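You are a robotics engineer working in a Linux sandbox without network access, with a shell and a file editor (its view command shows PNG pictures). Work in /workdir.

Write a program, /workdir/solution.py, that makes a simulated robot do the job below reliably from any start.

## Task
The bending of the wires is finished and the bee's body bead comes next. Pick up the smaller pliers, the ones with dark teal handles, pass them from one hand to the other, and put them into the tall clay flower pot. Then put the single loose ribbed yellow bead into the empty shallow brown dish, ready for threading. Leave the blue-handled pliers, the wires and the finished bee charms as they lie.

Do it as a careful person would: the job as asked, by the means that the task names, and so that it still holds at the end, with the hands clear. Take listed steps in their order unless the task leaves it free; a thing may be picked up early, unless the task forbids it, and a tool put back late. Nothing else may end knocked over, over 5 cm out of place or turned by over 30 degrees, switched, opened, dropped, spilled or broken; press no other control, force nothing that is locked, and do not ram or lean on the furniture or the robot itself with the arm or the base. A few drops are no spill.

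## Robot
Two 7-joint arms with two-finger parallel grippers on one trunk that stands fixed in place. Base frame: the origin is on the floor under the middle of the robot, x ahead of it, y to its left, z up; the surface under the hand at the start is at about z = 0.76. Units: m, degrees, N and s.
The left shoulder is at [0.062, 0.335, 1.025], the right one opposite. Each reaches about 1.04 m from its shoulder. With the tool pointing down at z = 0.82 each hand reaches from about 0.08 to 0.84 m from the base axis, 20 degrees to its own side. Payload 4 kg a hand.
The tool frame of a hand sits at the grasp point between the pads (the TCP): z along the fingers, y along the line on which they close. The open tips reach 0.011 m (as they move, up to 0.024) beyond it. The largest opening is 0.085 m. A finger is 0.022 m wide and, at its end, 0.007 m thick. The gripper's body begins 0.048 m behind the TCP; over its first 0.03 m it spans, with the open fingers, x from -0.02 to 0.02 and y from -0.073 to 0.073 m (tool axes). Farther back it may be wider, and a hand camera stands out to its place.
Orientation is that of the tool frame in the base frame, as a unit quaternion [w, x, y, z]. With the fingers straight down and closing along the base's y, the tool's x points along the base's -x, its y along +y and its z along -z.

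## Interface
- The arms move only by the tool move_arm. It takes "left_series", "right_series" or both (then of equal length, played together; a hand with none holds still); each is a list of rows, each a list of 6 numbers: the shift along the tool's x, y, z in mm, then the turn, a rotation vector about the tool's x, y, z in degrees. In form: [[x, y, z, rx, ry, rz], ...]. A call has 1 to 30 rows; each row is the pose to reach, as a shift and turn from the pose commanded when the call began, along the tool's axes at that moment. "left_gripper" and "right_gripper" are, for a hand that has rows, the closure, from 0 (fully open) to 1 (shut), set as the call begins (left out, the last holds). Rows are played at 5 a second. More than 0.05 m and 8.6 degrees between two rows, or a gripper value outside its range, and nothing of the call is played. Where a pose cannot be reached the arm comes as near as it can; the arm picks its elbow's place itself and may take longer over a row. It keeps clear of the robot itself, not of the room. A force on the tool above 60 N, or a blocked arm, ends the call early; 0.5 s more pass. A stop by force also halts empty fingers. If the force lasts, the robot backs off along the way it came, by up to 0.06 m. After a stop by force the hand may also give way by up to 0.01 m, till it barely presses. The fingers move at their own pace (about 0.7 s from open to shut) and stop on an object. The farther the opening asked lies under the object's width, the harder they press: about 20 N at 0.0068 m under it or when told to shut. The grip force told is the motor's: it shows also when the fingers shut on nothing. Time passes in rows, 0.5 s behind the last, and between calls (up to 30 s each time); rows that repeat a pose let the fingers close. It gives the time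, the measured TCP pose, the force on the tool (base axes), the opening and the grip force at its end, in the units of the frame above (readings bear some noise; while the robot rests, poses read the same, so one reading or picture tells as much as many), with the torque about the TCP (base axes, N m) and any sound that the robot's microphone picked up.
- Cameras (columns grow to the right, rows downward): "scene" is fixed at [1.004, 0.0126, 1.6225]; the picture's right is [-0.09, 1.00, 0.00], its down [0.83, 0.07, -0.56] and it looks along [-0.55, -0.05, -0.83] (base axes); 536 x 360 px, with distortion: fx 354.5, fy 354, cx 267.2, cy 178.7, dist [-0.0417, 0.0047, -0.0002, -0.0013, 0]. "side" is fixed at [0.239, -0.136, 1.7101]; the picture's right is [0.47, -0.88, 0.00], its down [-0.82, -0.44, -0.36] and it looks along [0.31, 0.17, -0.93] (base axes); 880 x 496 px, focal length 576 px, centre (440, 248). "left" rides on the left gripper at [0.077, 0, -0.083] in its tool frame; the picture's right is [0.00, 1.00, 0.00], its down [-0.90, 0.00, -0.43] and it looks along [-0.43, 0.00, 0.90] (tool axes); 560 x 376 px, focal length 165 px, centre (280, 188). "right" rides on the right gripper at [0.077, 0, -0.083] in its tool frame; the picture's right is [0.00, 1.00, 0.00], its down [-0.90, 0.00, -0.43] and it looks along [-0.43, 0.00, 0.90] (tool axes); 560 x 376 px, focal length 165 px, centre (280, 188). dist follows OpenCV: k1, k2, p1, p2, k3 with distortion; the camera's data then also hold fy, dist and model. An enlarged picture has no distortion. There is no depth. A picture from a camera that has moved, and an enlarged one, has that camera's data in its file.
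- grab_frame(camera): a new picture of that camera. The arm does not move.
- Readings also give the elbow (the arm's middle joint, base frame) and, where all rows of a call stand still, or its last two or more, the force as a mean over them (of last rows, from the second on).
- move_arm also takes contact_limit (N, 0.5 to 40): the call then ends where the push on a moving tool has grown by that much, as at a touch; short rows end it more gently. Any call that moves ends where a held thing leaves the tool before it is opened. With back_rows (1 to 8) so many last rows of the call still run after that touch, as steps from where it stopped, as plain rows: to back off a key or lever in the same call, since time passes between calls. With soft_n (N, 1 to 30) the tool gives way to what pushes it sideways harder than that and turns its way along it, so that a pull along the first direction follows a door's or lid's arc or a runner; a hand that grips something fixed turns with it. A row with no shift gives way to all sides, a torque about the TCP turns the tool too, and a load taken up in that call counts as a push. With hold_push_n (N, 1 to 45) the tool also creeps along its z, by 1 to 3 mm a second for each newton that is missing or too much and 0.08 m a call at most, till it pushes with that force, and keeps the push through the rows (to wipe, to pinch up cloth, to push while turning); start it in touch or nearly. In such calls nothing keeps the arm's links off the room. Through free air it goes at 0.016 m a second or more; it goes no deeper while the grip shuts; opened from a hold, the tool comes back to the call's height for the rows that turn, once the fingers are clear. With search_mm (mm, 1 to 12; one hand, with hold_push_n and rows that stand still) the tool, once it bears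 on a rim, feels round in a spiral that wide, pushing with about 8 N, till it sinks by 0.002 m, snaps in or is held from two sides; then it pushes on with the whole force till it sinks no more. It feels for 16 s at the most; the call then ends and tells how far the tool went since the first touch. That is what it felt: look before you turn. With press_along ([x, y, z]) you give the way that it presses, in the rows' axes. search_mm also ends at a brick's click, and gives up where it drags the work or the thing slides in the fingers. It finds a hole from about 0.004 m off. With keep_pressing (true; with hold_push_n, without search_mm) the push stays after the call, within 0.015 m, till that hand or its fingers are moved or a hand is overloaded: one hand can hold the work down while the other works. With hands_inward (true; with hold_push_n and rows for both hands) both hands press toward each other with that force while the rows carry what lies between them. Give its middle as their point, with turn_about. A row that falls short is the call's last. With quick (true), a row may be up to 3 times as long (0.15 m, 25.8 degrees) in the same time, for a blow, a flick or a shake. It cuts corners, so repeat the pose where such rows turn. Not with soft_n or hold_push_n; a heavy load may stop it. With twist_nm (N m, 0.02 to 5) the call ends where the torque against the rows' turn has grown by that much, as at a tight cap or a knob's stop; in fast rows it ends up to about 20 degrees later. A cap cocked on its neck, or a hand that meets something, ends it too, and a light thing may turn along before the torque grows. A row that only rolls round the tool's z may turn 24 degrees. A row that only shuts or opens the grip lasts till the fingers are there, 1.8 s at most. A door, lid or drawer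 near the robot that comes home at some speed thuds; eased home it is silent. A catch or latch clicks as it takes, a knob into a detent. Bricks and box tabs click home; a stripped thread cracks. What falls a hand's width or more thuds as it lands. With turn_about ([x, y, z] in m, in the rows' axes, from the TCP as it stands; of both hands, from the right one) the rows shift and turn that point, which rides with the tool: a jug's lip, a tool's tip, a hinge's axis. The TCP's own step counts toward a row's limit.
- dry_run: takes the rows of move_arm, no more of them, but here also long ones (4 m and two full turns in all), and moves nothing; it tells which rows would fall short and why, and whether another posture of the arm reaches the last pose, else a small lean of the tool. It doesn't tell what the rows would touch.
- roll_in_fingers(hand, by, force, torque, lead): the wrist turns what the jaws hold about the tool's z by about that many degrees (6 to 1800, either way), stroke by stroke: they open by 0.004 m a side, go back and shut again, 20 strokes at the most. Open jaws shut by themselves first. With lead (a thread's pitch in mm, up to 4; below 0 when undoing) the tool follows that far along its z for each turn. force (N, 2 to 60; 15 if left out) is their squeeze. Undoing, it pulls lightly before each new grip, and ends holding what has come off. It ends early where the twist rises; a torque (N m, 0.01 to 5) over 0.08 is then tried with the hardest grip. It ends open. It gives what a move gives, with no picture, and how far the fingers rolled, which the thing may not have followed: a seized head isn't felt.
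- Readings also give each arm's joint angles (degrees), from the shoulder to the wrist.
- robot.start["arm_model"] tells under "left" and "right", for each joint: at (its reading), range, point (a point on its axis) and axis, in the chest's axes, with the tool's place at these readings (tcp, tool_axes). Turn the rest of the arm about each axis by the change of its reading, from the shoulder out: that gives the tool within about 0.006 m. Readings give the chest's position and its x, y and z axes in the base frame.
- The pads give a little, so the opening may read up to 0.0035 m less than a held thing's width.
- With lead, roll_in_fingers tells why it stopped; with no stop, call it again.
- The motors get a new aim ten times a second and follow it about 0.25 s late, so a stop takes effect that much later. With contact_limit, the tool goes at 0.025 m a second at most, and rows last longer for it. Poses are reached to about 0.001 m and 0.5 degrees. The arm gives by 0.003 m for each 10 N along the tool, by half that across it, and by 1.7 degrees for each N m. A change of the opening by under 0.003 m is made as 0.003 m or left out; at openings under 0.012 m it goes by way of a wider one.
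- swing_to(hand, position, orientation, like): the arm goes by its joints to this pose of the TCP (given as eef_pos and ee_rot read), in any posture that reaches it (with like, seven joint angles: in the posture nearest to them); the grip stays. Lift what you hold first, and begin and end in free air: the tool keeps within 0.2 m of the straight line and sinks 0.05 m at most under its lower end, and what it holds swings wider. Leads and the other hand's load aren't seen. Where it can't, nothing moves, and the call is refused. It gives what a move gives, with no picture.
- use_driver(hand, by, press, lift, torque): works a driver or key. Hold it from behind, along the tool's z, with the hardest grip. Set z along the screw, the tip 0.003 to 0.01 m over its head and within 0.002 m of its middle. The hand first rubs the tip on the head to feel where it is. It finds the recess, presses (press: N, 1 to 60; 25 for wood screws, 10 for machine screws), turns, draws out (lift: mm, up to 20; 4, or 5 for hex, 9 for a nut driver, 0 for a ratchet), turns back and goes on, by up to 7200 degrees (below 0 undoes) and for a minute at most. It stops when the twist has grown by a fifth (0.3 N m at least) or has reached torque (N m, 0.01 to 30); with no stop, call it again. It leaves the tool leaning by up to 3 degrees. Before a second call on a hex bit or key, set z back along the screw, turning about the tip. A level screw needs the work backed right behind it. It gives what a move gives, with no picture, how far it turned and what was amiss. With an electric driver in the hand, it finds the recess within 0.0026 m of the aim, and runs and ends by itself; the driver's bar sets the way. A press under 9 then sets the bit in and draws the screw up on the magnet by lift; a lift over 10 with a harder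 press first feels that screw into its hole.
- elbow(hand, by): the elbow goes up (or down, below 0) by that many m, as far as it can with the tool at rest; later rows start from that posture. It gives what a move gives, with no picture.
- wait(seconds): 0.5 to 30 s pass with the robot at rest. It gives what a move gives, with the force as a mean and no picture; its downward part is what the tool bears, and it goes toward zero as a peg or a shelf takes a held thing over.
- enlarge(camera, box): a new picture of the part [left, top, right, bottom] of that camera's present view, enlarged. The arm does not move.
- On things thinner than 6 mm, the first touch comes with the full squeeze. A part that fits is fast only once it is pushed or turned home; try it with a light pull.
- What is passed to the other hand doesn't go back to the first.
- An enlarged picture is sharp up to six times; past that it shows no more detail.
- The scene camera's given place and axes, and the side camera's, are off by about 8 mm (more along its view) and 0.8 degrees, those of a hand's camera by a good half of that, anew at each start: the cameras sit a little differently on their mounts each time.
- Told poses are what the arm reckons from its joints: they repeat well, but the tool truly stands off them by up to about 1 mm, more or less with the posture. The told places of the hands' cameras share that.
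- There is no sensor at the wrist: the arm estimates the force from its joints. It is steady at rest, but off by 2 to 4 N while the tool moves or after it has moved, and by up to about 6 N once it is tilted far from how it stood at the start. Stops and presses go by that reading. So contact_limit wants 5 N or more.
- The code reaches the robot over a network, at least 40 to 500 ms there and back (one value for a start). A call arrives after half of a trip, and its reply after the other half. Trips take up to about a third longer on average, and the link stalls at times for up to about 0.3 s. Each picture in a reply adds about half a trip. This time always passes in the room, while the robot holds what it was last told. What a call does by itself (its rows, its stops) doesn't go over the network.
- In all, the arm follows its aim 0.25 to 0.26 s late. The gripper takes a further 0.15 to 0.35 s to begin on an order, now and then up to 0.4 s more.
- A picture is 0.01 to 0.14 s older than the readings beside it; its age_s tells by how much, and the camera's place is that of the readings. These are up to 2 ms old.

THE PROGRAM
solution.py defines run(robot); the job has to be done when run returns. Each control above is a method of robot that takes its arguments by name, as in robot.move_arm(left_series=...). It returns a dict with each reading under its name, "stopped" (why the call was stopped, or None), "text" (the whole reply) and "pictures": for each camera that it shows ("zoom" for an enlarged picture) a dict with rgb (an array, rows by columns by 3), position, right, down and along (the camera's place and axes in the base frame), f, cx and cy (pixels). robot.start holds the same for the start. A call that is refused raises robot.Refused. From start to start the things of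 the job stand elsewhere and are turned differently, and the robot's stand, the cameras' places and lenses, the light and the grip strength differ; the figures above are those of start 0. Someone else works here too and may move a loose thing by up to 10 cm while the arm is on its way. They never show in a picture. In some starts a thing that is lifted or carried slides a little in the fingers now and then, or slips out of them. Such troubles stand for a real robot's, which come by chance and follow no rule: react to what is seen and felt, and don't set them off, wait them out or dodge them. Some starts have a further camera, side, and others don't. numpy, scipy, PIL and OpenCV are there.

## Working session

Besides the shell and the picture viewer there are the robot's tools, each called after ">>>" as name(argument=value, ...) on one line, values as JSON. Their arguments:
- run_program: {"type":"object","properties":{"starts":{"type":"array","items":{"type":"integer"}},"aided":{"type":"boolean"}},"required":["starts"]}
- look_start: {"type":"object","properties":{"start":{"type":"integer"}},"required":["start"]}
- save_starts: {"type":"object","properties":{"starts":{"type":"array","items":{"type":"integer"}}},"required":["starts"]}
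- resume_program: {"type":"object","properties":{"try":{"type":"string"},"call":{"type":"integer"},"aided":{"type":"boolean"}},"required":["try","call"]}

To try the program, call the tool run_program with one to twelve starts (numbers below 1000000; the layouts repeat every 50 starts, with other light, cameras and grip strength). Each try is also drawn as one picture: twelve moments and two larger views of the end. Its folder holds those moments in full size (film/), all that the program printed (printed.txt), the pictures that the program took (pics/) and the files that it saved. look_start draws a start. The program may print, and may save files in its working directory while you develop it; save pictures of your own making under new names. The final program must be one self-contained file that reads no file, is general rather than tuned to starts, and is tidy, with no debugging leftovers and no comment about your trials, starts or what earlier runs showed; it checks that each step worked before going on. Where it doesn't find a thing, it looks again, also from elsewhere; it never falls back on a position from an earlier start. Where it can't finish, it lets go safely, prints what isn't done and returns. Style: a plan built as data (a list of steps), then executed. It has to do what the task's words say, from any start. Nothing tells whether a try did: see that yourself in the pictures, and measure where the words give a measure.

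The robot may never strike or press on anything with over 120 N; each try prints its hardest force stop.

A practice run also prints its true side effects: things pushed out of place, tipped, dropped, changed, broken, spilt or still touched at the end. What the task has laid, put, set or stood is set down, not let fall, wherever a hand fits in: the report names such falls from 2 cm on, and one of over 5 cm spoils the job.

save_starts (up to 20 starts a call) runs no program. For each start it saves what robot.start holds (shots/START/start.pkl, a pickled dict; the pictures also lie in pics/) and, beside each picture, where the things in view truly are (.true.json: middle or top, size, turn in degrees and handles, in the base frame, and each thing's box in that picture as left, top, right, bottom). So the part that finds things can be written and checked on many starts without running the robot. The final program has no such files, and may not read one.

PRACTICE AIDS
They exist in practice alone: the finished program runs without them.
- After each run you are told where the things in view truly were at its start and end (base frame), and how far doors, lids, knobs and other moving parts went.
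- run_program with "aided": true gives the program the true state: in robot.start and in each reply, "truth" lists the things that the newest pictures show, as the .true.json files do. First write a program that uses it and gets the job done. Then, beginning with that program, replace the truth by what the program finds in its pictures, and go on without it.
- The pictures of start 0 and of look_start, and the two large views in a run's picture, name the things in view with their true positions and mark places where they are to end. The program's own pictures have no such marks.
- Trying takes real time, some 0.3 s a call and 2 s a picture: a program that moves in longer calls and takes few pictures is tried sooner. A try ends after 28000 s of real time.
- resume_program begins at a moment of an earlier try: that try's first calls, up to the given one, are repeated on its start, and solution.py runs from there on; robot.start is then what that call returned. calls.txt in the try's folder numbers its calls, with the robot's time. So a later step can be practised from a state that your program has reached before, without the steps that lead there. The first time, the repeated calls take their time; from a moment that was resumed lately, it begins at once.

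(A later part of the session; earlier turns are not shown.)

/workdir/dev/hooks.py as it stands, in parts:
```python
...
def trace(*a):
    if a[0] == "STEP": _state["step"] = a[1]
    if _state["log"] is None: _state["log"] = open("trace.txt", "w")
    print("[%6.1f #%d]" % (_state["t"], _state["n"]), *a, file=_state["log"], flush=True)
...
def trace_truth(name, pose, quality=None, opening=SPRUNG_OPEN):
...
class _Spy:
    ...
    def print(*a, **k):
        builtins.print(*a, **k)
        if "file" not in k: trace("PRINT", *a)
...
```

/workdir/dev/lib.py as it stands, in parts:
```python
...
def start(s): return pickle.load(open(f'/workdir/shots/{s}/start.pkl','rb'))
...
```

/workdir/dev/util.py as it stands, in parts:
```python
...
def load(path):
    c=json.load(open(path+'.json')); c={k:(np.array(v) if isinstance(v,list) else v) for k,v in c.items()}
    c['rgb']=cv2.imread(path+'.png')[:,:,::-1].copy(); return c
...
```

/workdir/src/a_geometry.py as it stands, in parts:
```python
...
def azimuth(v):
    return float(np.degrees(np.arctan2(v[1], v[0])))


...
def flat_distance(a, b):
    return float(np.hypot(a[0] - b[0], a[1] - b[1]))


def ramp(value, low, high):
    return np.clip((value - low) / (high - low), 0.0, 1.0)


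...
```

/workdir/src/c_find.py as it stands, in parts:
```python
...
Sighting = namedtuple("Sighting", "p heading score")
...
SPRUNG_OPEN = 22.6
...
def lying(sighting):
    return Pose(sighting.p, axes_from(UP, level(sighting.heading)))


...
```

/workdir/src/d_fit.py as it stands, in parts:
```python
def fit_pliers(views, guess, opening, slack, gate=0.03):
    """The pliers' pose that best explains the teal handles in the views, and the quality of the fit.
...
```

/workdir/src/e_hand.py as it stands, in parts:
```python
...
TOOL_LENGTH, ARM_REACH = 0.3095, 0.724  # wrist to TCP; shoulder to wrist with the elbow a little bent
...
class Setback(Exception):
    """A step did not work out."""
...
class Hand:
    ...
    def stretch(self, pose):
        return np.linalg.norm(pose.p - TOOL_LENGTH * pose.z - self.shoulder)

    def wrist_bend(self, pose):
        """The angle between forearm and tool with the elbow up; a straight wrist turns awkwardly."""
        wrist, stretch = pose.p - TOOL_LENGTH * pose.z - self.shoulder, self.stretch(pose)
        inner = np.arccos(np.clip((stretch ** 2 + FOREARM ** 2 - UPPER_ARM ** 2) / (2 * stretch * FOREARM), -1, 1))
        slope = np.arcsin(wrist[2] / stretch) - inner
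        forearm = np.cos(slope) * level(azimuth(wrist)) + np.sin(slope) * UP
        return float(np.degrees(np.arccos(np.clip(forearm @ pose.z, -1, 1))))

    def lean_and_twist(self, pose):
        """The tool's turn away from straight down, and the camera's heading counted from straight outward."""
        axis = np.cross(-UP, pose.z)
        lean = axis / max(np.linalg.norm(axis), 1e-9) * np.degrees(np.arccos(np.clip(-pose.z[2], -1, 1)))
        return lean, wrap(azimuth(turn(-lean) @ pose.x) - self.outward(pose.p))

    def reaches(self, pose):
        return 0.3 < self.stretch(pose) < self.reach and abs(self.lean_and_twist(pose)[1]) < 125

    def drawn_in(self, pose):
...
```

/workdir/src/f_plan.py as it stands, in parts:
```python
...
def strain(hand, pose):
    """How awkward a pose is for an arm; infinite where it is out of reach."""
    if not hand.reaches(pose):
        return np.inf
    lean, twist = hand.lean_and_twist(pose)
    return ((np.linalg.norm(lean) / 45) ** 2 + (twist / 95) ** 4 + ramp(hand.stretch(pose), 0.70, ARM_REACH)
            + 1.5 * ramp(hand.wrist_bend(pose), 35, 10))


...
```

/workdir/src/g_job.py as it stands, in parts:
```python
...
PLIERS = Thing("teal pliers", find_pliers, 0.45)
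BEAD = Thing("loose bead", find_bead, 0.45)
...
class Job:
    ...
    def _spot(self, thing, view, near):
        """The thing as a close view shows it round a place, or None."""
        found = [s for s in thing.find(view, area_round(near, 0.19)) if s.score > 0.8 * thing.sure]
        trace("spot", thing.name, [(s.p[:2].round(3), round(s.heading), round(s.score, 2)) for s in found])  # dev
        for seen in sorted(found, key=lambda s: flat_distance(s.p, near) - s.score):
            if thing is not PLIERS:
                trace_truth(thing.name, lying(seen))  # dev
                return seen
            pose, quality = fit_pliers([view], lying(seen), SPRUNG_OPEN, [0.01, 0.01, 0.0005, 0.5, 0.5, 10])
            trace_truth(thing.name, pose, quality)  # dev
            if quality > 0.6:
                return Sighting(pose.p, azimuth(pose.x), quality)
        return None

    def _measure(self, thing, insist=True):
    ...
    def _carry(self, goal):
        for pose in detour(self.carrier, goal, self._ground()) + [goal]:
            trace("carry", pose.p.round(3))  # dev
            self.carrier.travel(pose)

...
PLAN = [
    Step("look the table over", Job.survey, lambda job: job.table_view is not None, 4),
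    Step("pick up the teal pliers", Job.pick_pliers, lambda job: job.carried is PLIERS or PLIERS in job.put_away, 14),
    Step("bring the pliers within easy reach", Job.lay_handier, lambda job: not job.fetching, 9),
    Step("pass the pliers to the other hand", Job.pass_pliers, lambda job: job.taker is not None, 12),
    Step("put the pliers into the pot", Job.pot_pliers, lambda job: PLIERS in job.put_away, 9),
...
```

```bash
cd /workdir && head -c 9000 runs/024_start35/trace.txt | cut -c1-220; echo; echo ......; sed -n '/STEP put the pliers/,$p' runs/024_start35/trace.txt | head -50 | cut -c1-260
```

```text
[   0.0 #0] STEP look the table over
[   0.0 #1]   . enlarge {'camera': 'left', 'box': [183, 187, 370, 313]}
[   0.0 #2]   . enlarge {'camera': 'right', 'box': [165, 174, 377, 316]}
[   0.0 #2] note teal pliers [[(array([ 0.975, -0.252]), 0.82), (array([ 0.94 , -0.135]), 0.5)], [(array([ 0.957, -0.23 ]), 0.82)]]
[   0.0 #2] note loose bead [[(array([ 0.703, -0.033]), 1.0)], [(array([ 0.693, -0.013]), 1.0)]]
[   0.0 #2] note flower pot [[(array([0.5  , 0.091]), 0.93)], [(array([0.497, 0.112]), 1.0)]]
[   0.0 #2] note brown dish [[(array([ 0.606, -0.115]), 0.89)], [(array([ 0.598, -0.091]), 1.0)]]
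[  10.7 #3]   . swing_to left 0 [0.4499, 0.4203, 1.0697] o 0.0851 F [-1.1, -1.4, 0.3] [-16, 6, -2, 97, -2, 68, 16] 
[  18.0 #4]   . swing_to right 0 [0.4499, -0.42, 1.0701] o 0.0851 F [1.5, -2.2, -0.2] [-9, 5, 7, 97, -4, 68, 17] 
[  18.0 #5]   . enlarge {'camera': 'left', 'box': [309, 59, 548, 219]}
[  18.0 #5] spot flower pot [(array([0.493, 0.113]), 0, 1.0)]
[  18.0 #5]     flower pot [0.4928 0.1133 0.76  ] 0 None err [-3.2  1.3]
[  18.0 #6]   . enlarge {'camera': 'right', 'box': [0, 0, 296, 198]}
[  18.0 #6] spot brown dish [(array([ 0.604, -0.087]), 0, 0.93)]
[  18.0 #6]     brown dish [ 0.6041 -0.0873  0.76  ] 0 None err [6.1 4.7]
[  18.0 #7]   . enlarge {'camera': 'right', 'box': [0, 0, 532, 357]}
[  18.0 #7] edge 0.39000000000000007
[  18.0 #7] STEP pick up the teal pliers
[  22.9 #8]   . move_arm right 14 [0.8697, -0.2619, 0.9463] o 0.0851 F [3.5, -1.7, 0.2] [4, 56, 0, 43, 0, 52, 1] 
[  22.9 #9]   . enlarge {'camera': 'right', 'box': [139, 63, 416, 249]}
[  22.9 #9] spot teal pliers [(array([ 0.965, -0.232]), 272, 0.81), (array([ 0.931, -0.113]), 120, 0.51)]
[  22.9 #9]     teal pliers [ 0.9623 -0.232   0.7644] -89 1.0 hinge [ 1. -2. -0.] handle [-55. -14.   1.] half [-31.  14.  -1.] axis [-0.01 -0.   -1.  ] now 22.6
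[  22.9 #10]   . enlarge {'camera': 'left', 'box': [299, 64, 535, 222]}
[  22.9 #10] spot flower pot [(array([0.493, 0.113]), 0, 1.0)]
[  22.9 #10]     flower pot [0.4928 0.1133 0.76  ] 0 None err [-3.2  1.3]
[  22.9 #10] grasp right Site(point=array([-0.038,  0.023,  0.   ]), along=-29.0, width=0.0096, cost=1.0) 54 0.045599999999999995 -24 -45.038535962643444 9.845671818603133
[  27.4 #11]   . move_arm right 15 [0.9769, -0.2016, 0.8244] o 0.0851 F [2.4, -2.9, -1.2] [-7, 84, -33, 23, -13, 37, 61] 
[  27.4 #12]   . enlarge {'camera': 'right', 'box': [43, 42, 540, 376]}
[  27.4 #12] spot teal pliers [(array([ 0.963, -0.234]), 272, 0.73), (array([ 0.916, -0.13 ]), 136, 0.4)]
[  27.4 #12]     teal pliers [ 0.9634 -0.234   0.7645] -87 1.0 hinge [-1. -3. -0.] handle [-58. -14.   0.] half [-32.  14.  -1.] axis [-0.01  0.   -1.  ] now 22.6
[  29.2 #13]   . move_arm right 4 [0.9752, -0.2013, 0.804] o 0.0451 F [2.4, -2.3, -1.4] [-8, 85, -33, 24, -13, 35, 63] 
[  31.0 #14]   . move_arm right 6 [0.9751, -0.2026, 0.7827] o 0.0451 F [3.5, -2.6, -1.5] [-7, 88, -34, 21, -14, 36, 64] 
[  33.3 #15]   . move_arm right 5 [0.9754, -0.2016, 0.784] o 0.0092 F [3.6, -1.6, 0.3] [-7, 88, -34, 22, -14, 36, 64] 
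[  33.3 #15] gripped 0.0092 [-0.0001  0.0004  0.0015]
[  33.3 #15] STEP bring the pliers within easy reach
[  33.3 #15] carry [ 0.677 -0.256  0.814]
[  40.0 #16]   . move_arm right 22 [0.6772, -0.2572, 0.8137] o 0.0087 F [3.2, -1.7, -1.8] [-45, 68, -55, 109, -4, -12, 72] 
[  42.2 #17]   . move_arm right 8 [0.6773, -0.257, 0.7844] o 0.0087 F [1.8, -2.7, 0.8] [-45, 72, -54, 108, -2, -14, 73] 
[  42.2 #17] lowered False [ 0.0002 -0.0008  0.0004]
[  44.3 #18]   . move_arm right 5 [0.6774, -0.257, 0.7836] o 0.0308 F [2.3, -1.8, -1.8] [-45, 72, -54, 108, -2, -14, 73] 
[  44.3 #18] STEP pick up the teal pliers
[  46.0 #19]   . move_arm right 5 [0.6773, -0.2565, 0.9328] o 0.0308 F [2.6, -0.7, -0.9] [-46, 51, -58, 107, 1, 1, 53] 
[  50.2 #20]   . move_arm right 14 [0.65, -0.2757, 0.9471] o 0.0848 F [0.8, -1.7, 0.2] [1, 43, -9, 61, 6, 76, -4] 
[  50.2 #21]   . enlarge {'camera': 'right', 'box': [111, 19, 435, 237]}
[  50.2 #21] spot teal pliers [(array([ 0.653, -0.278]), 248, 0.83), (array([ 0.661, -0.162]), 104, 0.5)]
[  50.2 #21]     teal pliers [ 0.6524 -0.2799  0.7644] -110 1.0 hinge [-0. -3. -0.] handle [-57. -13.   1.] half [-32.  15.  -0.] axis [-0.01 -0.   -1.  ] now 22.6
[  50.2 #22]   . enlarge {'camera': 'left', 'box': [299, 64, 535, 222]}
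[  50.2 #22] spot flower pot [(array([0.493, 0.113]), 0, 1.0)]
[  50.2 #22]     flower pot [0.4928 0.1133 0.76  ] 0 None err [-3.2  1.3]
[  50.2 #22] grasp right Site(point=array([0., 0., 0.]), along=0.0, width=0.0145, cost=0.0) 0 0.0425 0 0.0 0.4559527932855349
[  54.7 #23]   . move_arm right 15 [0.6525, -0.2797, 0.8247] o 0.0848 F [1.0, -1.6, -0.6] [-5, 53, -21, 69, 19, 62, 53] 
[  54.7 #24]   . enlarge {'camera': 'right', 'box': [123, 59, 429, 265]}
[  54.7 #24] spot teal pliers [(array([ 0.653, -0.276]), 248, 0.81), (array([ 0.66, -0.16]), 104, 0.51), (array([ 0.727, -0.189]), 32, 0.44)]
[  54.7 #24]     teal pliers [ 0.6515 -0.2793  0.7647] -111 1.0 hinge [ 0. -1. -1.] handle [-57. -13.   0.] half [-32.  15.  -1.] axis [-0.01 -0.   -1.  ] now 22.6
[  57.0 #25]   . move_arm right 4 [0.6512, -0.279, 0.8067] o 0.0428 F [0.4, 0.4, 1.4] [-5, 53, -21, 71, 19, 58, 52] 
[  58.9 #26]   . move_arm right 6 [0.6513, -0.28, 0.7848] o 0.0428 F [1.4, -2.1, 1.2] [-5, 55, -20, 72, 20, 56, 52] 
[  61.1 #27]   . move_arm right 5 [0.6516, -0.2799, 0.7852] o 0.0143 F [1.5, -0.5, 0.6] [-5, 55, -20, 71, 20, 57, 52] 
[  61.1 #27] gripped 0.0143 [ 0.0001 -0.0006  0.0003]
[  61.1 #27] STEP pass the pliers to the other hand
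[  61.1 #27] carry [ 0.722 -0.165  0.945]
[  64.7 #28]   . move_arm right 12 [0.7216, -0.1642, 0.9456] o 0.0143 F [1.1, 0.4, -1.9] [2, 63, -27, 26, 9, 93, 63] 
[  64.7 #28] carry [0.653 0.183 0.945]
[  68.3 #29]   . move_arm right 14 [0.6534, 0.183, 0.9444] o 0.0143 F [-0.3, -0.4, -0.9] [8, 74, -53, 40, -10, 60, 83] 
[  70.7 #30]   . move_arm left 9 [0.6557, 0.2522, 1.1597] o 0.0851 F [0.0, -1.7, 0.2] [-10, 29, -6, 56, -26, 81, -7] 
[  70.7 #31]   . enlarge {'camera': 'left', 'box': [181, 163, 284, 232]}
[  70.7 #32]   . enlarge {'camera': 'right', 'box': [69, 0, 457, 260]}
[  70.7 #32]     held pliers [0.6528 0.2008 0.9377] -79 0.9865384615384616 hinge [ 2. -3. -3.] handle [-56.  -1.  -1.] half [-32.   8.  -2.] axis [-0.03 -0.05 -1.  ] now -0.0
[  70.7 #32] fits [0.99] (np.float64(0.00440352450409629), np.float64(8.280497218320836))
[  72.7 #33]   . move_arm left 4 [0.6487, 0.2922, 1.0564] o 0.0851 F [0.2, -1.8, -1.3] [-22, 31, -11, 77, -37, 66, 17] 
[  72.7 #34]   . enlarge {'camera': 'left', 'box': [208, 170, 347, 263]}
[  72.7 #34]     held pliers [0.6532 0.2006 0.9381] -78 0.9909677419354839 hinge [ 2. -3. -4.] handle [-56.  -1.  -1.] half [-32.   8.  -2.] axis [-0.05 -0.04 -1.  ] now -0.0
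[  72.7 #34] fits [0.99] (np.float64(0.0009549616286815126), np.float64(1.1861865004420842))
[  74.7 #35]   . move_arm left 5 [0.6427, 0.2799, 1.0387] o 0.0403 F [-0.6, -2.1, -0.4] [-22, 30, -12, 82, -39, 61, 19] 
[  77.3 #36]   . move_arm left 10 [0.6559, 0.2572, 1.0081] o 0.0403 F [-1.3, -1.4, 0.3] [-20, 33, -12, 84, -40, 56, 20] 
[  79.6 #37]   . move_arm left 5 [0.6554, 0.2581, 1.0082] o 0.0095 F [-1.9, -0.1, -0.9] [-19, 33, -12, 83, -39, 56, 19] 
[  79.6 #37] taken 0.0095 0.0143
[  81.8 #38]   . move_arm right 5 [0.6541, 0.1819, 0.9436] o 0.0428 F [0.5, -1.0, -0.7] [8, 74, -53, 39, -10, 60, 83] ['heard: thud']
[  83.6 #39]   . move_arm right 5 [0.6681, 0.0975, 0.9948] o 0.0428 F [0.3, 0.9, -2.2] [0, 70, -54, 42, -10, 68, 84] 
[  88.8 #40]   . move_arm right 22 [0.4497, -0.4207, 1.0691] o 0.0851 F [1.7, 0.0, -0.9] [-31, 6, -17, 97, -1, 67, 14] 
[  88.8 #40] STEP put the pliers into the pot
[  88.8 #40] PRINT put the pliers into the pot: test
[  88.8 #40] STEP put the pliers into the pot
[  88.8 #40] PRINT put the pliers into the pot: test
[  88.8 #40] STEP put the pliers into the pot
[  88.8 #40] PRINT put the pliers into the pot: test
[  94.7 #41]   . move_arm left 24 [0.5785, -0.2588, 0.9079] o 0.0092 F [0.6, -0.5, 1.0] [80, 62, 40, 59, 14, 40, -72] 
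[  97.0 #42]   . move_arm left 30 [0.5785, -0.2598, 0.8861] o 0.0092 F [0.8, -1.0, 0.2] [80, 64, 40, 59, 14, 39, -73] ["stopped in row 9 (left hand): the force on the tool changed by as much as was asked; the commanded p
[  98.4 #43]   . wait right 0 [0.4502, -0.4203, 1.069] o 0.0851 F [0.6, -1.4, 0.6] [-31, 6, -17, 97, 0, 67, 14] 
[ 100.4 #44]   . move_arm left 5 [0.5787, -0.2591, 0.8862] o 0.0311 F [0.5, -1.6, 0.8] [80, 64, 40, 59, 14, 39, -73] 
[ 100.4 #44] STEP pick up the teal pliers
[ 101.4 #45]   . move_arm left 2 [0.5792, -0.2589, 0.9333] o 0.0311 F [0.3, -0.8, -1.1] [79, 60, 39, 57, 14, 43, -70] 
[ 105.5 #46]   . move_arm left 13 [0.5776, -0.2153, 0.9475] o 0.0851 F [0.1, -1.5, -0.8] [46, 52, 0, 46, 1, 62, 0] 
[ 105.5 #47]   . enlarge {'camera': 'left', 'box': [135, 60, 422, 253]}
[ 105.5 #47] spot teal pliers [(array([ 0.623, -0.282]), 16, 0.83), (array([ 0.505, -0.277]), 160, 0.49), (arra

......
[  88.8 #40] STEP put the pliers into the pot
[  88.8 #40] PRINT put the pliers into the pot: test
[  88.8 #40] STEP put the pliers into the pot
[  88.8 #40] PRINT put the pliers into the pot: test
[  88.8 #40] STEP put the pliers into the pot
[  88.8 #40] PRINT put the pliers into the pot: test
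[  94.7 #41]   . move_arm left 24 [0.5785, -0.2588, 0.9079] o 0.0092 F [0.6, -0.5, 1.0] [80, 62, 40, 59, 14, 40, -72] 
[  97.0 #42]   . move_arm left 30 [0.5785, -0.2598, 0.8861] o 0.0092 F [0.8, -1.0, 0.2] [80, 64, 40, 59, 14, 39, -73] ["stopped in row 9 (left hand): the force on the tool changed by as much as was asked; the commanded pose now lies on the row's line, as far a
[  98.4 #43]   . wait right 0 [0.4502, -0.4203, 1.069] o 0.0851 F [0.6, -1.4, 0.6] [-31, 6, -17, 97, 0, 67, 14] 
[ 100.4 #44]   . move_arm left 5 [0.5787, -0.2591, 0.8862] o 0.0311 F [0.5, -1.6, 0.8] [80, 64, 40, 59, 14, 39, -73] 
[ 100.4 #44] STEP pick up the teal pliers
[ 101.4 #45]   . move_arm left 2 [0.5792, -0.2589, 0.9333] o 0.0311 F [0.3, -0.8, -1.1] [79, 60, 39, 57, 14, 43, -70] 
[ 105.5 #46]   . move_arm left 13 [0.5776, -0.2153, 0.9475] o 0.0851 F [0.1, -1.5, -0.8] [46, 52, 0, 46, 1, 62, 0] 
[ 105.5 #47]   . enlarge {'camera': 'left', 'box': [135, 60, 422, 253]}
[ 105.5 #47] spot teal pliers [(array([ 0.623, -0.282]), 16, 0.83), (array([ 0.505, -0.277]), 160, 0.49), (array([ 0.528, -0.347]), 232, 0.47)]
[ 105.5 #47]     teal pliers [ 0.6221 -0.2801  0.7644] 17 1.0 hinge [ 1. -2. -0.] handle [-56.   9.   1.] half [-31. -18.   1.] axis [ 0.01 -0.    1.  ] now 22.6
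[ 105.5 #48]   . enlarge {'camera': 'right', 'box': [0, 54, 247, 220]}
[ 105.5 #48] spot flower pot [(array([0.52 , 0.228]), 0, 0.4)]
[ 105.5 #48]     flower pot [0.5198 0.2276 0.76  ] 0 None err [ 23.8 115.6]
[ 105.5 #48] grasp left Site(point=array([-0.066 ,  0.0325,  0.    ]), along=-4.0, width=0.0096, cost=2.0) 38 0.0296 -4 37.89103713079501 3.4055280783149806
[ 110.4 #49]   . move_arm left 18 [0.5422, -0.2705, 0.8258] o 0.0851 F [1.0, -0.5, 0.1] [72, 72, 28, 38, 10, 63, -78] 
[ 110.4 #50]   . enlarge {'camera': 'left', 'box': [166, 87, 431, 264]}
[ 110.4 #50] spot teal pliers [(array([ 0.621, -0.283]), 16, 0.81)]
[ 110.4 #50]     teal pliers [ 0.6229 -0.2816  0.7644] 17 1.0 hinge [ 1. -1. -0.] handle [-56.  10.   1.] half [-31. -17.   1.] axis [ 0.01 -0.    1.  ] now 22.6
[ 112.1 #51]   . move_arm left 4 [0.5434, -0.2703, 0.8077] o 0.03 F [1.5, -0.5, 1.6] [73, 73, 29, 38, 11, 61, -80] 
[ 113.9 #52]   . move_arm left 6 [0.5441, -0.2703, 0.7855] o 0.03 F [0.4, -1.0, 0.3] [72, 75, 29, 38, 10, 60, -81] 
[ 116.1 #53]   . move_arm left 5 [0.5441, -0.2703, 0.7856] o 0.0087 F [0.7, -1.1, 0.6] [72, 75, 29, 38, 10, 60, -81] 
[ 116.1 #53] gripped 0.0087 [ 0.0006  0.0004 -0.0001]
[ 116.1 #53] STEP put the pliers into the pot
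[ 116.1 #53] carry [0.582 0.078 1.008]
[ 121.4 #54]   . move_arm left 20 [0.5824, 0.0769, 1.0081] o 0.0087 F [-1.2, -0.3, -1.0] [38, 55, 14, 30, 8, 110, -2] 
[ 121.4 #54] carry [0.496 0.242 1.028]
[ 123.8 #55]   . move_arm left 9 [0.4955, 0.242, 1.0286] o 0.0087 F [-2.0, 0.9, 1.1] [30, 45, 13, 56, 15, 113, 25] 
[ 123.8 #56]   . enlarge {'camera': 'left', 'box': [28, 0, 560, 357]}
[ 123.8 #56] spot flower pot [(array([0.494, 0.114]), 0, 0.5)]
[ 123.8 #56]     flower pot [0.4937 0.1138 0.76  ] 0 None err [-2.3  1.8]
[ 123.8 #56] carry [0.47  0.128 1.028]
[ 126.4 #57]   . move_arm left 6 [0.4852, 0.193, 1.043] o 0.0087 F [-0.6, 1.8, -1.0] [42, 48, 33, 50, 3, 117, 31] ['left hand out of reach, approached as far as the arm can: row 3 (row 3: joint 6 at its end (1 is at the shoulder); short by 0.008 m and 0.0 degr
[ 127.4 #58]   . elbow left 0 [0.4852, 0.1931, 1.0429] o 0.0087 F [-0.6, 1.7, -1.1] [42, 48, 33, 50, 3, 117, 31] ['left hand out of reach, approached as far as the arm can: row 1']
[ 128.4 #59]   . move_arm left 5 [0.484, 0.1888, 1.0441] o 0.0087 F [-0.2, 1.4, -0.7] [42, 48, 33, 50, 2, 117, 31] ['left hand out of reach, approached as far as the arm can: row 2 (row 2: joint 6 at its end (1 is at the shoulder); short by 0.018 m and 1.0 deg
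[ 129.3 #60]   . elbow left 0 [0.4839, 0.1887, 1.0439] o 0.0087 F [-0.3, 1.6, -0.8] [42, 48, 33, 50, 2, 117, 31] ['left hand out of reach, approached as far as the arm can: row 1']
[ 129.3 #60] PRINT put the pliers into the pot: the left hand fell short of its aim by 64 mm
[ 129.3 #60] STEP put the pliers into the pot
[ 129.3 #61]   . enlarge {'camera': 'right', 'box': [0, 54, 247, 220]}
[ 129.3 #61] spot flower pot [(array([0.502, 0.124]), 0, 0.62)]
[ 129.3 #61]     flower pot [0.5018 0.1239 0.76  ] 0 None err [ 5.8 11.9]
[ 129.3 #61] carry [0.478 0.138 1.028]
[ 131.1 #62]   . move_arm left 4 [0.4836, 0.1858, 1.0436] o 0.0087 F [-0.5, 2.3, -0.9] [42, 48, 33, 50, 2, 118, 30] ['left hand out of reach, approached as far as the arm can: row 2 (row 2: joint 6 at its end (1 is at the shoulder); short by 0.022 m and 1.0 de
[ 132.1 #63]   . elbow left 0 [0.4837, 0.1859, 1.0438] o 0.0087 F [-0.3, 2.4, -0.8] [42, 48, 33, 50, 2, 118, 30] ['left hand out of reach, approached as far as the arm can: row 1']
[ 133.1 #64]   . move_arm left 4 [0.4833, 0.1829, 1.0447] o 0.0087 F [-0.2, 2.3, -1.2] [42, 48, 33, 50, 2, 118, 30] ['left hand out of reach, approached as far as the arm can: row 2 (row 2: joint 6 at its end (1 is at the shoulder); short by 0.021 m and 1.0 de
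```

```bash
cd /workdir && cat > dev/potstats.py <<'EOF'
import re,glob,numpy as np
rows=[]
for f in sorted(glob.glob('runs/0[12]*_start*/trace.txt')):
    L=open(f).read().splitlines()
    for i,l in enumerate(L):
        for name in ('flower pot','brown dish'):
            m=re.search(r'    %s \[.*err \[\s*([-\d.e+]+)\s+([-\d.e+]+)\s*\]'%name,l)
            if m:
                s=re.findall(r'\]\), \d+, ([\d.]+)\)',L[i-1])
                if s: rows.append((name,f.split('/')[1],float(s[0]),np.hypot(float(m[1]),float(m[2]))))
for name in ('flower pot','brown dish'):
    R=[r for r in rows if r[0]==name]
    print(name,len(R))
    for lo,hi in [(0,.4),(.4,.5),(.5,.6),(.6,.7),(.7,.8),(.8,.9),(.9,1.1)]:
        e=np.array([r[3] for r in R if lo<=r[2]<hi])
        if len(e): print(lo,hi,len(e),np.round(np.percentile(e,[50,90,100]),1))
    print([r for r in R if r[3]>18])
EOF
python3 dev/potstats.py; cat dev/fail_hook.py; cat src/c_find.py | sed -n 1,155p
```

```text
flower pot 775
0 0.4 4 [18.5 72.1 94.7]
0.4 0.5 14 [  5.3  87.1 167.5]
0.5 0.6 27 [ 2.9  9.4 14.4]
0.6 0.7 30 [ 3.2  8.5 16.6]
0.7 0.8 41 [2.8 4.4 6.2]
0.8 0.9 30 [ 3.2  4.4 10.5]
0.9 1.1 629 [ 1.7  4.5 11.5]
[('flower pot', '024_start13', 0.46, np.float64(167.485073961831)), ('flower pot', '024_start35', 0.4, np.float64(118.02457371242652)), ('flower pot', '024_start44', 0.37, np.float64(19.1637678967368)), ('flower pot', '024_start44', 0.35, np.float64(94.74687329933373))]
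brown dish 282
0.6 0.7 3 [7.9 8.1 8.1]
0.7 0.8 1 [7.3 7.3 7.3]
0.8 0.9 12 [2.9 8.5 9.7]
0.9 1.1 266 [ 2.1  4.2 11. ]
[]
def _failing(step):
    left = [3]
    def action(job):
        if left[0]:
            left[0] -= 1
            raise Setback("test")
        step.action(job)
    return step._replace(action=action)
for _i in (3, 4, 6): PLAN[_i] = _failing(PLAN[_i])
# ----------------------------------------------------------------------------- finding things

# A thing as seen: its place, the azimuth of its long axis, and how well the picture fits (0 to 1).
Sighting = namedtuple("Sighting", "p heading score")
# A round vessel: the name of its colour and its outer circles (height, radius), the rim first.
Vessel = namedtuple("Vessel", "colour circles")
POT = Vessel("pot", ((0.112, 0.061), (0.086, 0.058), (0.0, 0.040)))
DISH = Vessel("dish", ((0.021, 0.050), (0.0, 0.040)))
POT_RIM, POT_FLOOR, POT_MOUTH = TABLE + 0.112, TABLE + 0.007, 0.052
DISH_FLOOR = TABLE + 0.005
BEAD_RADIUS, BEAD_HALF_LENGTH = 0.0055, 0.010

# The pliers' frame lies in the joint: x towards the nose, z across the flat side. Lines of the half
# on the +y side, with the pliers sprung open.
SPRUNG_OPEN = 22.6
HANDLE_LINE = np.array([(-22.8, 13.0), (-30, 17.8), (-40, 24.1), (-50, 29.0), (-55, 30.9), (-60, 32.0),
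                        (-70, 32.7), (-79, 31.9)]) / 1000
METAL_LINE = np.array([(-20, 11.3), (-8, 4.5), (0, 0), (10, -4.5), (29, -8.3), (45, -9.7)]) / 1000
HANDLE_RADIUS = 0.0044
PLIERS_HEIGHT = TABLE + HANDLE_RADIUS


def pliers_line(line, side, opening=SPRUNG_OPEN, count=40):
    """Evenly spaced points of one half's line, in the pliers' frame."""
    way = np.r_[0, np.cumsum(np.linalg.norm(np.diff(line, axis=0), axis=1))]
    at = np.linspace(0, way[-1], count)
    points = np.column_stack([np.interp(at, way, line[:, 0]), np.interp(at, way, line[:, 1]), np.zeros(count)])
    return points @ turn(UP * (SPRUNG_OPEN - opening) / 2).T * [1, side, 1]


def both_halves(line, opening=SPRUNG_OPEN, count=40):
    return np.vstack([pliers_line(line, side, opening, count) for side in (1, -1)])


def pliers_body(opening=SPRUNG_OPEN):
    return np.vstack([both_halves(HANDLE_LINE, opening, 14), both_halves(METAL_LINE, opening, 14)])


def lying(sighting):
    return Pose(sighting.p, axes_from(UP, level(sighting.heading)))


def peaks(scores, radius, count):
    """Indices of the highest well-separated peaks of a 2-D array."""
    scores = scores.astype(np.float32)
    for _ in range(count):
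        row, column = np.unravel_index(np.argmax(scores), scores.shape)
        if scores[row, column] <= 0:
            return
        yield row, column
        cv2.circle(scores, (int(column), int(row)), radius, 0.0, -1)


def table_edge(views):
    """The x at which the grey table begins in front of the robot."""
    grid = floor_grid((0.05, 0.75, -0.35, 0.35), 0.01, TABLE)
    grey = np.mean([view.sample("grey", grid, 0.5) for view in views], (0, 1))
    return float(grid[0, np.argmax(np.convolve(grey, [1] * 6 + [-1] * 6, "valid")) + 6, 0])


def outline_fit(view, vessel, centres, margin):
    """For each centre, the share of the vessel's outline that parts its colour from another."""
    normals = np.array([level(a) for a in range(0, 360, 12)])
    rim = TABLE + vessel.circles[0][0]
    outline = None
    for height, radius in vessel.circles:
        circle = (centres + UP * height)[:, None] + radius * normals
        scale = (view.position[2] - rim) / (view.position[2] - TABLE - height)
        circle = view.position + (circle - view.position) * scale
        further = True if outline is None else ((circle - outline) * normals).sum(-1, keepdims=True) > 0
        outline = np.where(further, circle, circle if outline is None else outline)
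    inside, outside = outline - margin * normals, outline + margin * normals
    shown = 1 - np.maximum(view.sample("black", inside, 1.0), view.sample("black", outside, 1.0))
    edge = view.sample(vessel.colour, inside) * (1 - view.sample(vessel.colour, outside))
    return (edge * shown).sum(1) / np.maximum(shown.sum(1), 0.7 * len(normals))


def find_vessel(view, area, vessel):
    grid = floor_grid(area, 0.007, TABLE)
    scores = outline_fit(view, vessel, grid.reshape(-1, 3), 0.006).reshape(grid.shape[:2])
    found = []
    for index in peaks(scores, 10, 3):
        near = floor_grid(area_round(grid[index], 0.01), 0.001, TABLE).reshape(-1, 3)
        fit = outline_fit(view, vessel, near, 0.005) + outline_fit(view, vessel, near, 0.002)
        found.append(Sighting(near[fit > 0.97 * fit.max() - 1e-6].mean(0), 0.0, float(scores[index])))
    return found


def find_pot(view, area):
    return find_vessel(view, area, POT)


def find_dish(view, area):
    return find_vessel(view, area, DISH)


def find_pliers(view, area):
    """Pliers lying on the table, by their dark shape and the colour of their handles."""
    step, half, middle = 0.002, 42, np.array([-0.02, 0.0, 0.0])
    grid = floor_grid(area, step, PLIERS_HEIGHT)
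    light = view.sample("light", grid)
    ground = cv2.morphologyEx(light, cv2.MORPH_CLOSE, cv2.getStructuringElement(cv2.MORPH_ELLIPSE, (13, 13)))
    dark = cv2.GaussianBlur(np.maximum(1 - (light + 0.1) / (ground + 0.1) - 0.1, 0), (0, 0), 1.0)
    dark = cv2.copyMakeBorder(dark, half, half, half, half, cv2.BORDER_CONSTANT)
    disc = cv2.circle(np.zeros((2 * half + 1,) * 2, np.float32), (half, half), half - 6, 1.0, -1)
    energy = np.sqrt(np.maximum(cv2.matchTemplate(dark * dark, disc, cv2.TM_CCORR), 0) + 1.0)
    headings, fits = np.arange(0, 360, 8), []
    for heading in headings:
        shape = np.zeros_like(disc)
        for line, shade in ((METAL_LINE, 0.6), (HANDLE_LINE, 1.0)):
            for x, y, _ in (both_halves(line) - middle) @ turn(UP * heading).T / step + half:
                cv2.circle(shape, (int(x * 16), int(y * 16)), 30, shade, -1, shift=4)
        shape = cv2.GaussianBlur(shape, (0, 0), 1.0)
        shape -= disc * shape.sum() / disc.sum()
        fits.append(cv2.matchTemplate(dark, shape / np.linalg.norm(shape), cv2.TM_CCORR) / energy)
    fits, found = np.array(fits), []
    for row, column in peaks(fits.max(0), 25, 6):
        heading = float(headings[np.argmax(fits[:, row, column])])
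        seen = Sighting(grid[row, column] - turn(UP * heading) @ middle, heading, 0.0)
        handles = lying(seen).place(both_halves(HANDLE_LINE))[None]
        red, warm = (float(np.median(view.sample(name, handles))) for name in ("red", "warm"))
        teal = ramp(-red, 0.0, 0.03) * ramp(warm - 0.4 * red, -0.04, -0.015)
        found.append(seen._replace(score=float(fits[:, row, column].max() * (0.3 + 0.7 * teal))))
    return found


def find_bead(view, area, height=TABLE + BEAD_RADIUS):
    """Yellow blobs of the bead's size; one with a black head at its end is a bee charm's body."""
    step = 0.001 if area[1] - area[0] > 0.4 else 0.0005
    grid = floor_grid(area, step, height)
    mask = (view.sample("yellow", grid) > 0.35).astype(np.uint8)
    mask = cv2.morphologyEx(mask, cv2.MORPH_CLOSE, np.ones((5, 5), np.uint8))
    found = []
    for contour in cv2.findContours(mask, cv2.RETR_EXTERNAL, cv2.CHAIN_APPROX_SIMPLE)[0]:
        m = cv2.moments(cv2.convexHull(contour))
        if m["m00"] * step ** 2 < 3e-5:
            continue
        p = grid[0, 0] + np.array([m["m10"], m["m01"], 0.0]) / m["m00"] * step
        slope = (view.position - p)[:2] / (view.position - p)[2]
        spread = np.array([[m["mu20"], m["mu11"]], [m["mu11"], m["mu02"]]]) / m["m00"] * step ** 2
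        values, vectors = np.linalg.eigh(4 * spread - np.outer(slope, slope) * BEAD_RADIUS ** 2)
        half_width, half_length = np.sqrt(np.maximum(values, 0))
        misfit = np.hypot(half_width - BEAD_RADIUS, half_length - BEAD_HALF_LENGTH)
        heading = azimuth(vectors[:, 1])
        blurred = view.pixel_size(p) > 0.0012
        ends = range(0, 360, 30) if blurred else (0, 180)
        spot = floor_grid(area_round(p, 0.0026), 0.0013, height).reshape(-1, 3)
        heads = view.sample("light", np.array([spot + 0.014 * level(heading + a) for a in ends]), 1.0).mean(1)
        ring = view.sample("light", np.array([[p + 0.028 * level(a) for a in range(0, 360, 15)]]), 1.0)
        loose = ramp(heads.min() / max(np.median(ring), 0.05), 0.5, 0.7)
        size = ramp(misfit, 0.005 + 1.5 * view.pixel_size(p), 0.002)
        found.append(Sighting(p, heading, float(size * (0.2 + 0.8 * loose))))
    return found
```

```bash
cd /workdir && grep -E "PRINT|STEP|gripped|grasp|fits|held pliers|stopped|thud" runs/024_start44/trace.txt | cut -c1-260
```

```text
[   0.0 #0] STEP look the table over
[  17.2 #7] STEP pick up the teal pliers
[  21.4 #10] grasp right Site(point=array([0., 0., 0.]), along=0.0, width=0.0145, cost=0.0) 22 0.0425 -4 22.0 1.6336461187296778
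[  32.2 #15] gripped 0.0144 [-0.0001  0.0009  0.0006]
[  32.2 #15] STEP pass the pliers to the other hand
[  43.0 #19]     held pliers [ 0.5486 -0.0462  0.9393] -57 1.0 hinge [ 3. -2. -1.] handle [-54.   0.  -0.] half [-30.  10.  -1.] axis [-0.01 -0.02 -1.  ] now -0.0
[  43.0 #19] fits [1.0] (np.float64(0.006384570949981708), np.float64(4.954752766739104))
[  44.6 #21]     held pliers [ 0.5479 -0.0462  0.9379] -57 1.0 hinge [ 2. -1.  0.] handle [-56.   1.  -0.] half [-31.  11.   0.] axis [-0.   -0.01 -1.  ] now -0.0
[  44.6 #21] fits [1.0] (np.float64(0.001471178594039772), np.float64(1.1179988543502222))
[  53.4 #25]   . move_arm right 5 [0.5593, -0.0664, 0.946] o 0.0428 F [1.3, -0.6, -0.1] [6, 48, -6, 64, -31, 83, -63] ['heard: thud']
[  58.4 #27] STEP put the pliers into the pot
[  58.4 #27] PRINT put the pliers into the pot: test
[  58.4 #27] STEP put the pliers into the pot
[  58.4 #27] PRINT put the pliers into the pot: test
[  58.4 #27] STEP put the pliers into the pot
[  58.4 #27] PRINT put the pliers into the pot: test
[  61.8 #28]   . move_arm left 16 [0.4792, -0.0414, 1.008] o 0.0 F [-0.8, 1.2, 1.2] [72, 26, 10, 103, 62, 48, -110] ['heard: thud', 'stopped in row 13 (left hand): the held thing left the tool; the commanded pose is now the measured one']
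[  65.3 #30] STEP pick up the teal pliers
[  69.9 #33] grasp left Site(point=array([-0.066 , -0.0325,  0.    ]), along=4.0, width=0.0096, cost=2.0) 38 0.0296 0 37.891037130795006 2.7985435921735737
[  80.7 #38] gripped 0.0088 [ 0.0002 -0.0001  0.0002]
[  80.7 #38] STEP put the pliers into the pot
[  82.7 #40]   . move_arm left 18 [0.4032, -0.0515, 0.8691] o 0.0 F [-0.7, 0.7, -0.1] [83, 35, 22, 114, 54, 27, -113] ['stopped in row 4 (left hand): the held thing left the tool; the commanded pose is now the measured one']
[  83.9 #41] PRINT put the pliers into the pot: it slipped out of the left hand
[  86.1 #42] STEP pick up the teal pliers
[  98.4 #51] grasp left Site(point=array([-0.066 ,  0.0325,  0.    ]), along=-4.0, width=0.0096, cost=2.0) 38 0.0296 0 37.89103713079501 2.833450700312725
[ 111.3 #56] gripped 0.0088 [ 0.0005 -0.0002  0.0001]
[ 111.3 #56] STEP put the pliers into the pot
[ 113.2 #58]   . move_arm left 24 [0.4052, 0.0141, 0.8567] o 0.0 F [-0.7, 1.5, 0.7] [50, 31, -16, 126, 91, 39, -140] ['stopped in row 3 (left hand): the held thing left the tool; the commanded pose is now the measured one']
[ 114.5 #59] PRINT put the pliers into the pot: it slipped out of the left hand
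[ 116.5 #60] STEP pick up the teal pliers
[ 127.8 #69] grasp left Site(point=array([-0.066 ,  0.0325,  0.    ]), along=-4.0, width=0.0096, cost=2.0) 38 0.0296 0 37.891037130795006 2.8169713465965334
[ 138.8 #74] gripped 0.0088 [ 0.0006 -0.0001  0.0001]
[ 138.8 #74] STEP put the pliers into the pot
[ 149.0 #80]     held pliers [0.2966 0.2058 0.9477] -8 0.9961612284069098 hinge [ 2. -1. -1.] handle [-55. -12.  -1.] half [-29.  16.  -2.] axis [ 0.02 -0.03 -0.99] now 22.6
[ 149.0 #80] fits [1.0] (np.float64(0.004385697822361086), np.float64(5.076060741826736))
[ 160.6 #84]   . move_arm left 6 [0.368, 0.1874, 0.894] o 0.0088 F [1.2, 1.2, 2.4] [17, 51, -42, 88, 36, 99, -15] ["stopped in row 6 (left hand): the force on the tool changed by as much as was asked; the commanded pose now lies on the row's line, as far along
[ 175.0 #91] STEP pick up the loose bead
[ 180.3 #95] grasp right Site(point=array([0., 0., 0.]), along=0.0, width=0.0105, cost=0.0) 0 0.0305 0 0.0 0.23806497759668369
[ 191.1 #100] gripped 0.0116 [-0.0008  0.0002  0.0009]
[ 191.1 #100] STEP put the bead into the dish
[ 207.1 #110] STEP draw the hands back
[ 209.2 #111] PRINT All steps are done.
```

```bash
cd /workdir && python3 - <<'EOF'
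import pickle,glob
f=sorted(glob.glob('shots/*/start.pkl'))[0]
s=pickle.load(open(f,'rb'))
print(s['arm_model']['left']['range'])
EOF
cat src/a_geometry.py | sed -n 1,96p; cat dev/build.py; ls dev
```

```text
[[-175.0, 175.0], [-126.0, 126.0], [-175.0, 175.0], [2.0, 145.0], [-175.0, 175.0], [-117.0, 117.0], [-175.0, 175.0]]
"""Pass the teal pliers from hand to hand into the flower pot, then put the loose bead into the dish."""
from collections import Counter, defaultdict, namedtuple
from contextlib import suppress
from itertools import islice, product

import cv2
import numpy as np
from scipy.optimize import least_squares
from scipy.spatial.transform import Rotation

# ----------------------------------------------------------------------------- geometry (m, degrees)

TABLE = 0.76
UP = np.array([0.0, 0.0, 1.0])
WORK_AREA = (0.15, 1.15, -0.6, 0.6)  # x from, x to, y from, y to


def unit(v):
    v = np.asarray(v, float)
    return v / np.linalg.norm(v)


def wrap(angle):
    return (angle + 180.0) % 360.0 - 180.0


def azimuth(v):
    return float(np.degrees(np.arctan2(v[1], v[0])))


def level(angle):
    """The level unit vector at that azimuth."""
    return np.array([np.cos(np.radians(angle)), np.sin(np.radians(angle)), 0.0])


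def turn(vector):
    """The rotation matrix of a rotation vector in degrees."""
    return Rotation.from_rotvec(np.array(vector, float), degrees=True).as_matrix()


def turn_vector(matrix):
    return Rotation.from_matrix(matrix).as_rotvec(degrees=True)


def axes_from(z, x):
    """Axes with that z, and with x as near as may be to the one given."""
    z = unit(z)
    x = unit(x - z * np.dot(x, z))
    return np.column_stack([x, np.cross(z, x), z])


def flat_distance(a, b):
    return float(np.hypot(a[0] - b[0], a[1] - b[1]))


def ramp(value, low, high):
    return np.clip((value - low) / (high - low), 0.0, 1.0)


def floor_grid(area, step, z):
    x, y = np.meshgrid(np.arange(area[0], area[1], step), np.arange(area[2], area[3], step))
    return np.stack([x, y, np.full_like(x, z)], -1)


def area_round(point, half):
    return point[0] - half, point[0] + half, point[1] - half, point[1] + half


class Pose:
    """A place and the axes there; `a @ b` chains two poses."""

    def __init__(self, p, axes):
        self.p = np.array(p, float)
        self.axes = np.array(axes, float)
        self.x, self.y, self.z = self.axes.T

    def __matmul__(self, other):
        return Pose(self.place(other.p), self.axes @ other.axes)

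    def inverse(self):
        return Pose(-self.p @ self.axes, self.axes.T)

    def place(self, points):
        return self.p + np.asarray(points) @ self.axes.T

    def local(self, points):
        return (np.asarray(points) - self.p) @ self.axes

    def shifted(self, by):
        return Pose(self.p + by, self.axes)

    def apart(self, other):
        """Distance and angle to another pose."""
        return np.linalg.norm(self.p - other.p), np.linalg.norm(turn_vector(self.axes.T @ other.axes))


import glob,sys
final=len(sys.argv)>1 and sys.argv[1]=='final'
text=''.join(open(f).read() for f in sorted(glob.glob('/workdir/src/*.py')))
if final: text=''.join(l for l in text.splitlines(True) if not l.rstrip().endswith('# dev'))
else: text+='\nINJECT = []\n'+open('/workdir/dev/hooks.py').read()+'\n'.join(sys.argv[1:])+'\n'
open('/workdir/solution.py','w').write(text); compile(text,'solution.py','exec'); print(len(text.splitlines()),'lines')
base.py
build.py
colors.py
fail_hook.py
final_018.py
gs.py
hooks.py
lib.py
lint.py
mont.py
pot_hook.py
potstats.py
rooms.png
rs.py
sfm.pkl
summ.py
swivel_hook.py
t_cal.py
t_chroma.py
t_edge.py
t_find.py
t_fit.py
t_inpot.py
t_meet.py
t_pivot.py
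t_plan.py
t_sfm.py
truth.py
util.py
```

```bash
cd /workdir && cp -r src src_bak_024 && python3 - <<'EOF'
import re
def sub(f,a,b):
    t=open(f).read(); assert t.count(a)==1,(f,a,t.count(a)); open(f,'w').write(t.replace(a,b))
sub('src/e_hand.py','''        return 0.3 < self.stretch(pose) < self.reach and abs(self.lean_and_twist(pose)[1]) < 125
''','''        return (0.3 < self.stretch(pose) < self.reach and self.wrist_bend(pose) < 112
                and abs(self.lean_and_twist(pose)[1]) < 125)
''')
sub('src/f_plan.py','''    lean, twist = hand.lean_and_twist(pose)
    return ((np.linalg.norm(lean) / 45) ** 2 + (twist / 95) ** 4 + ramp(hand.stretch(pose), 0.70, ARM_REACH)
            + 1.5 * ramp(hand.wrist_bend(pose), 35, 10))
''','''    (lean, twist), bend = hand.lean_and_twist(pose), hand.wrist_bend(pose)
    return ((np.linalg.norm(lean) / 45) ** 2 + (twist / 95) ** 4 + ramp(hand.stretch(pose), 0.70, ARM_REACH)
            + 1.5 * (ramp(bend, 35, 10) + ramp(bend, 100, 112)))
''')
sub('src/g_job.py','''            if thing is not PLIERS:
                trace_truth(thing.name, lying(seen))  # dev
                return seen
            pose, quality = fit_pliers([view], lying(seen), SPRUNG_OPEN, [0.01, 0.01, 0.0005, 0.5, 0.5, 10])
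            trace_truth(thing.name, pose, quality)  # dev
            if quality > 0.6:
                return Sighting(pose.p, azimuth(pose.x), quality)
        return None
''','''            if thing is PLIERS:
                pose, quality = fit_pliers([view], lying(seen), SPRUNG_OPEN, [0.01, 0.01, 0.0005, 0.5, 0.5, 10])
                trace_truth(thing.name, pose, quality)  # dev
                if quality > 0.6:
                    return Sighting(pose.p, azimuth(pose.x), quality)
            elif thing is BEAD or seen.score > 0.55 or flat_distance(seen.p, near) < 0.025:
                trace_truth(thing.name, lying(seen))  # dev
                return seen
        return None
''')
sub('src/g_job.py','''            trace("carry", pose.p.round(3))  # dev
''','''            trace("carry", pose.p.round(3), "bend", round(self.carrier.wrist_bend(pose)))  # dev
''')
EOF
cat > dev/fail_hook4.py <<'EOF'
def _failing(step):
    left = [3]
    def action(job):
        if left[0]:
            left[0] -= 1
            raise Setback("test")
        step.action(job)
    return step._replace(action=action)
PLAN[4] = _failing(PLAN[4])
EOF
python3 dev/build.py "$(cat dev/fail_hook4.py)"; cat dev/rs.py
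```

```text
1573 lines
import sys,glob,re
for d in sorted(glob.glob('/workdir/runs/%s_start*'%sys.argv[1]),key=lambda d:int(d.split('start')[-1])):
    L=open(d+'/trace.txt').read().split('\n')
    print('==',d.split('/')[-1],L[-2][:14])
    for l in L:
        if 'REFUSED' in l or 'INJECTED' in l or ('PRINT' in l and 'All steps' not in l) or re.search(r"\['(?!heard: thud'\])",l):
            print('  ',re.sub(r'F \[.*?\] ','',l).replace('; the commanded pose is now the measured one','')[:int(sys.argv[2]) if len(sys.argv)>2 else 230])
```

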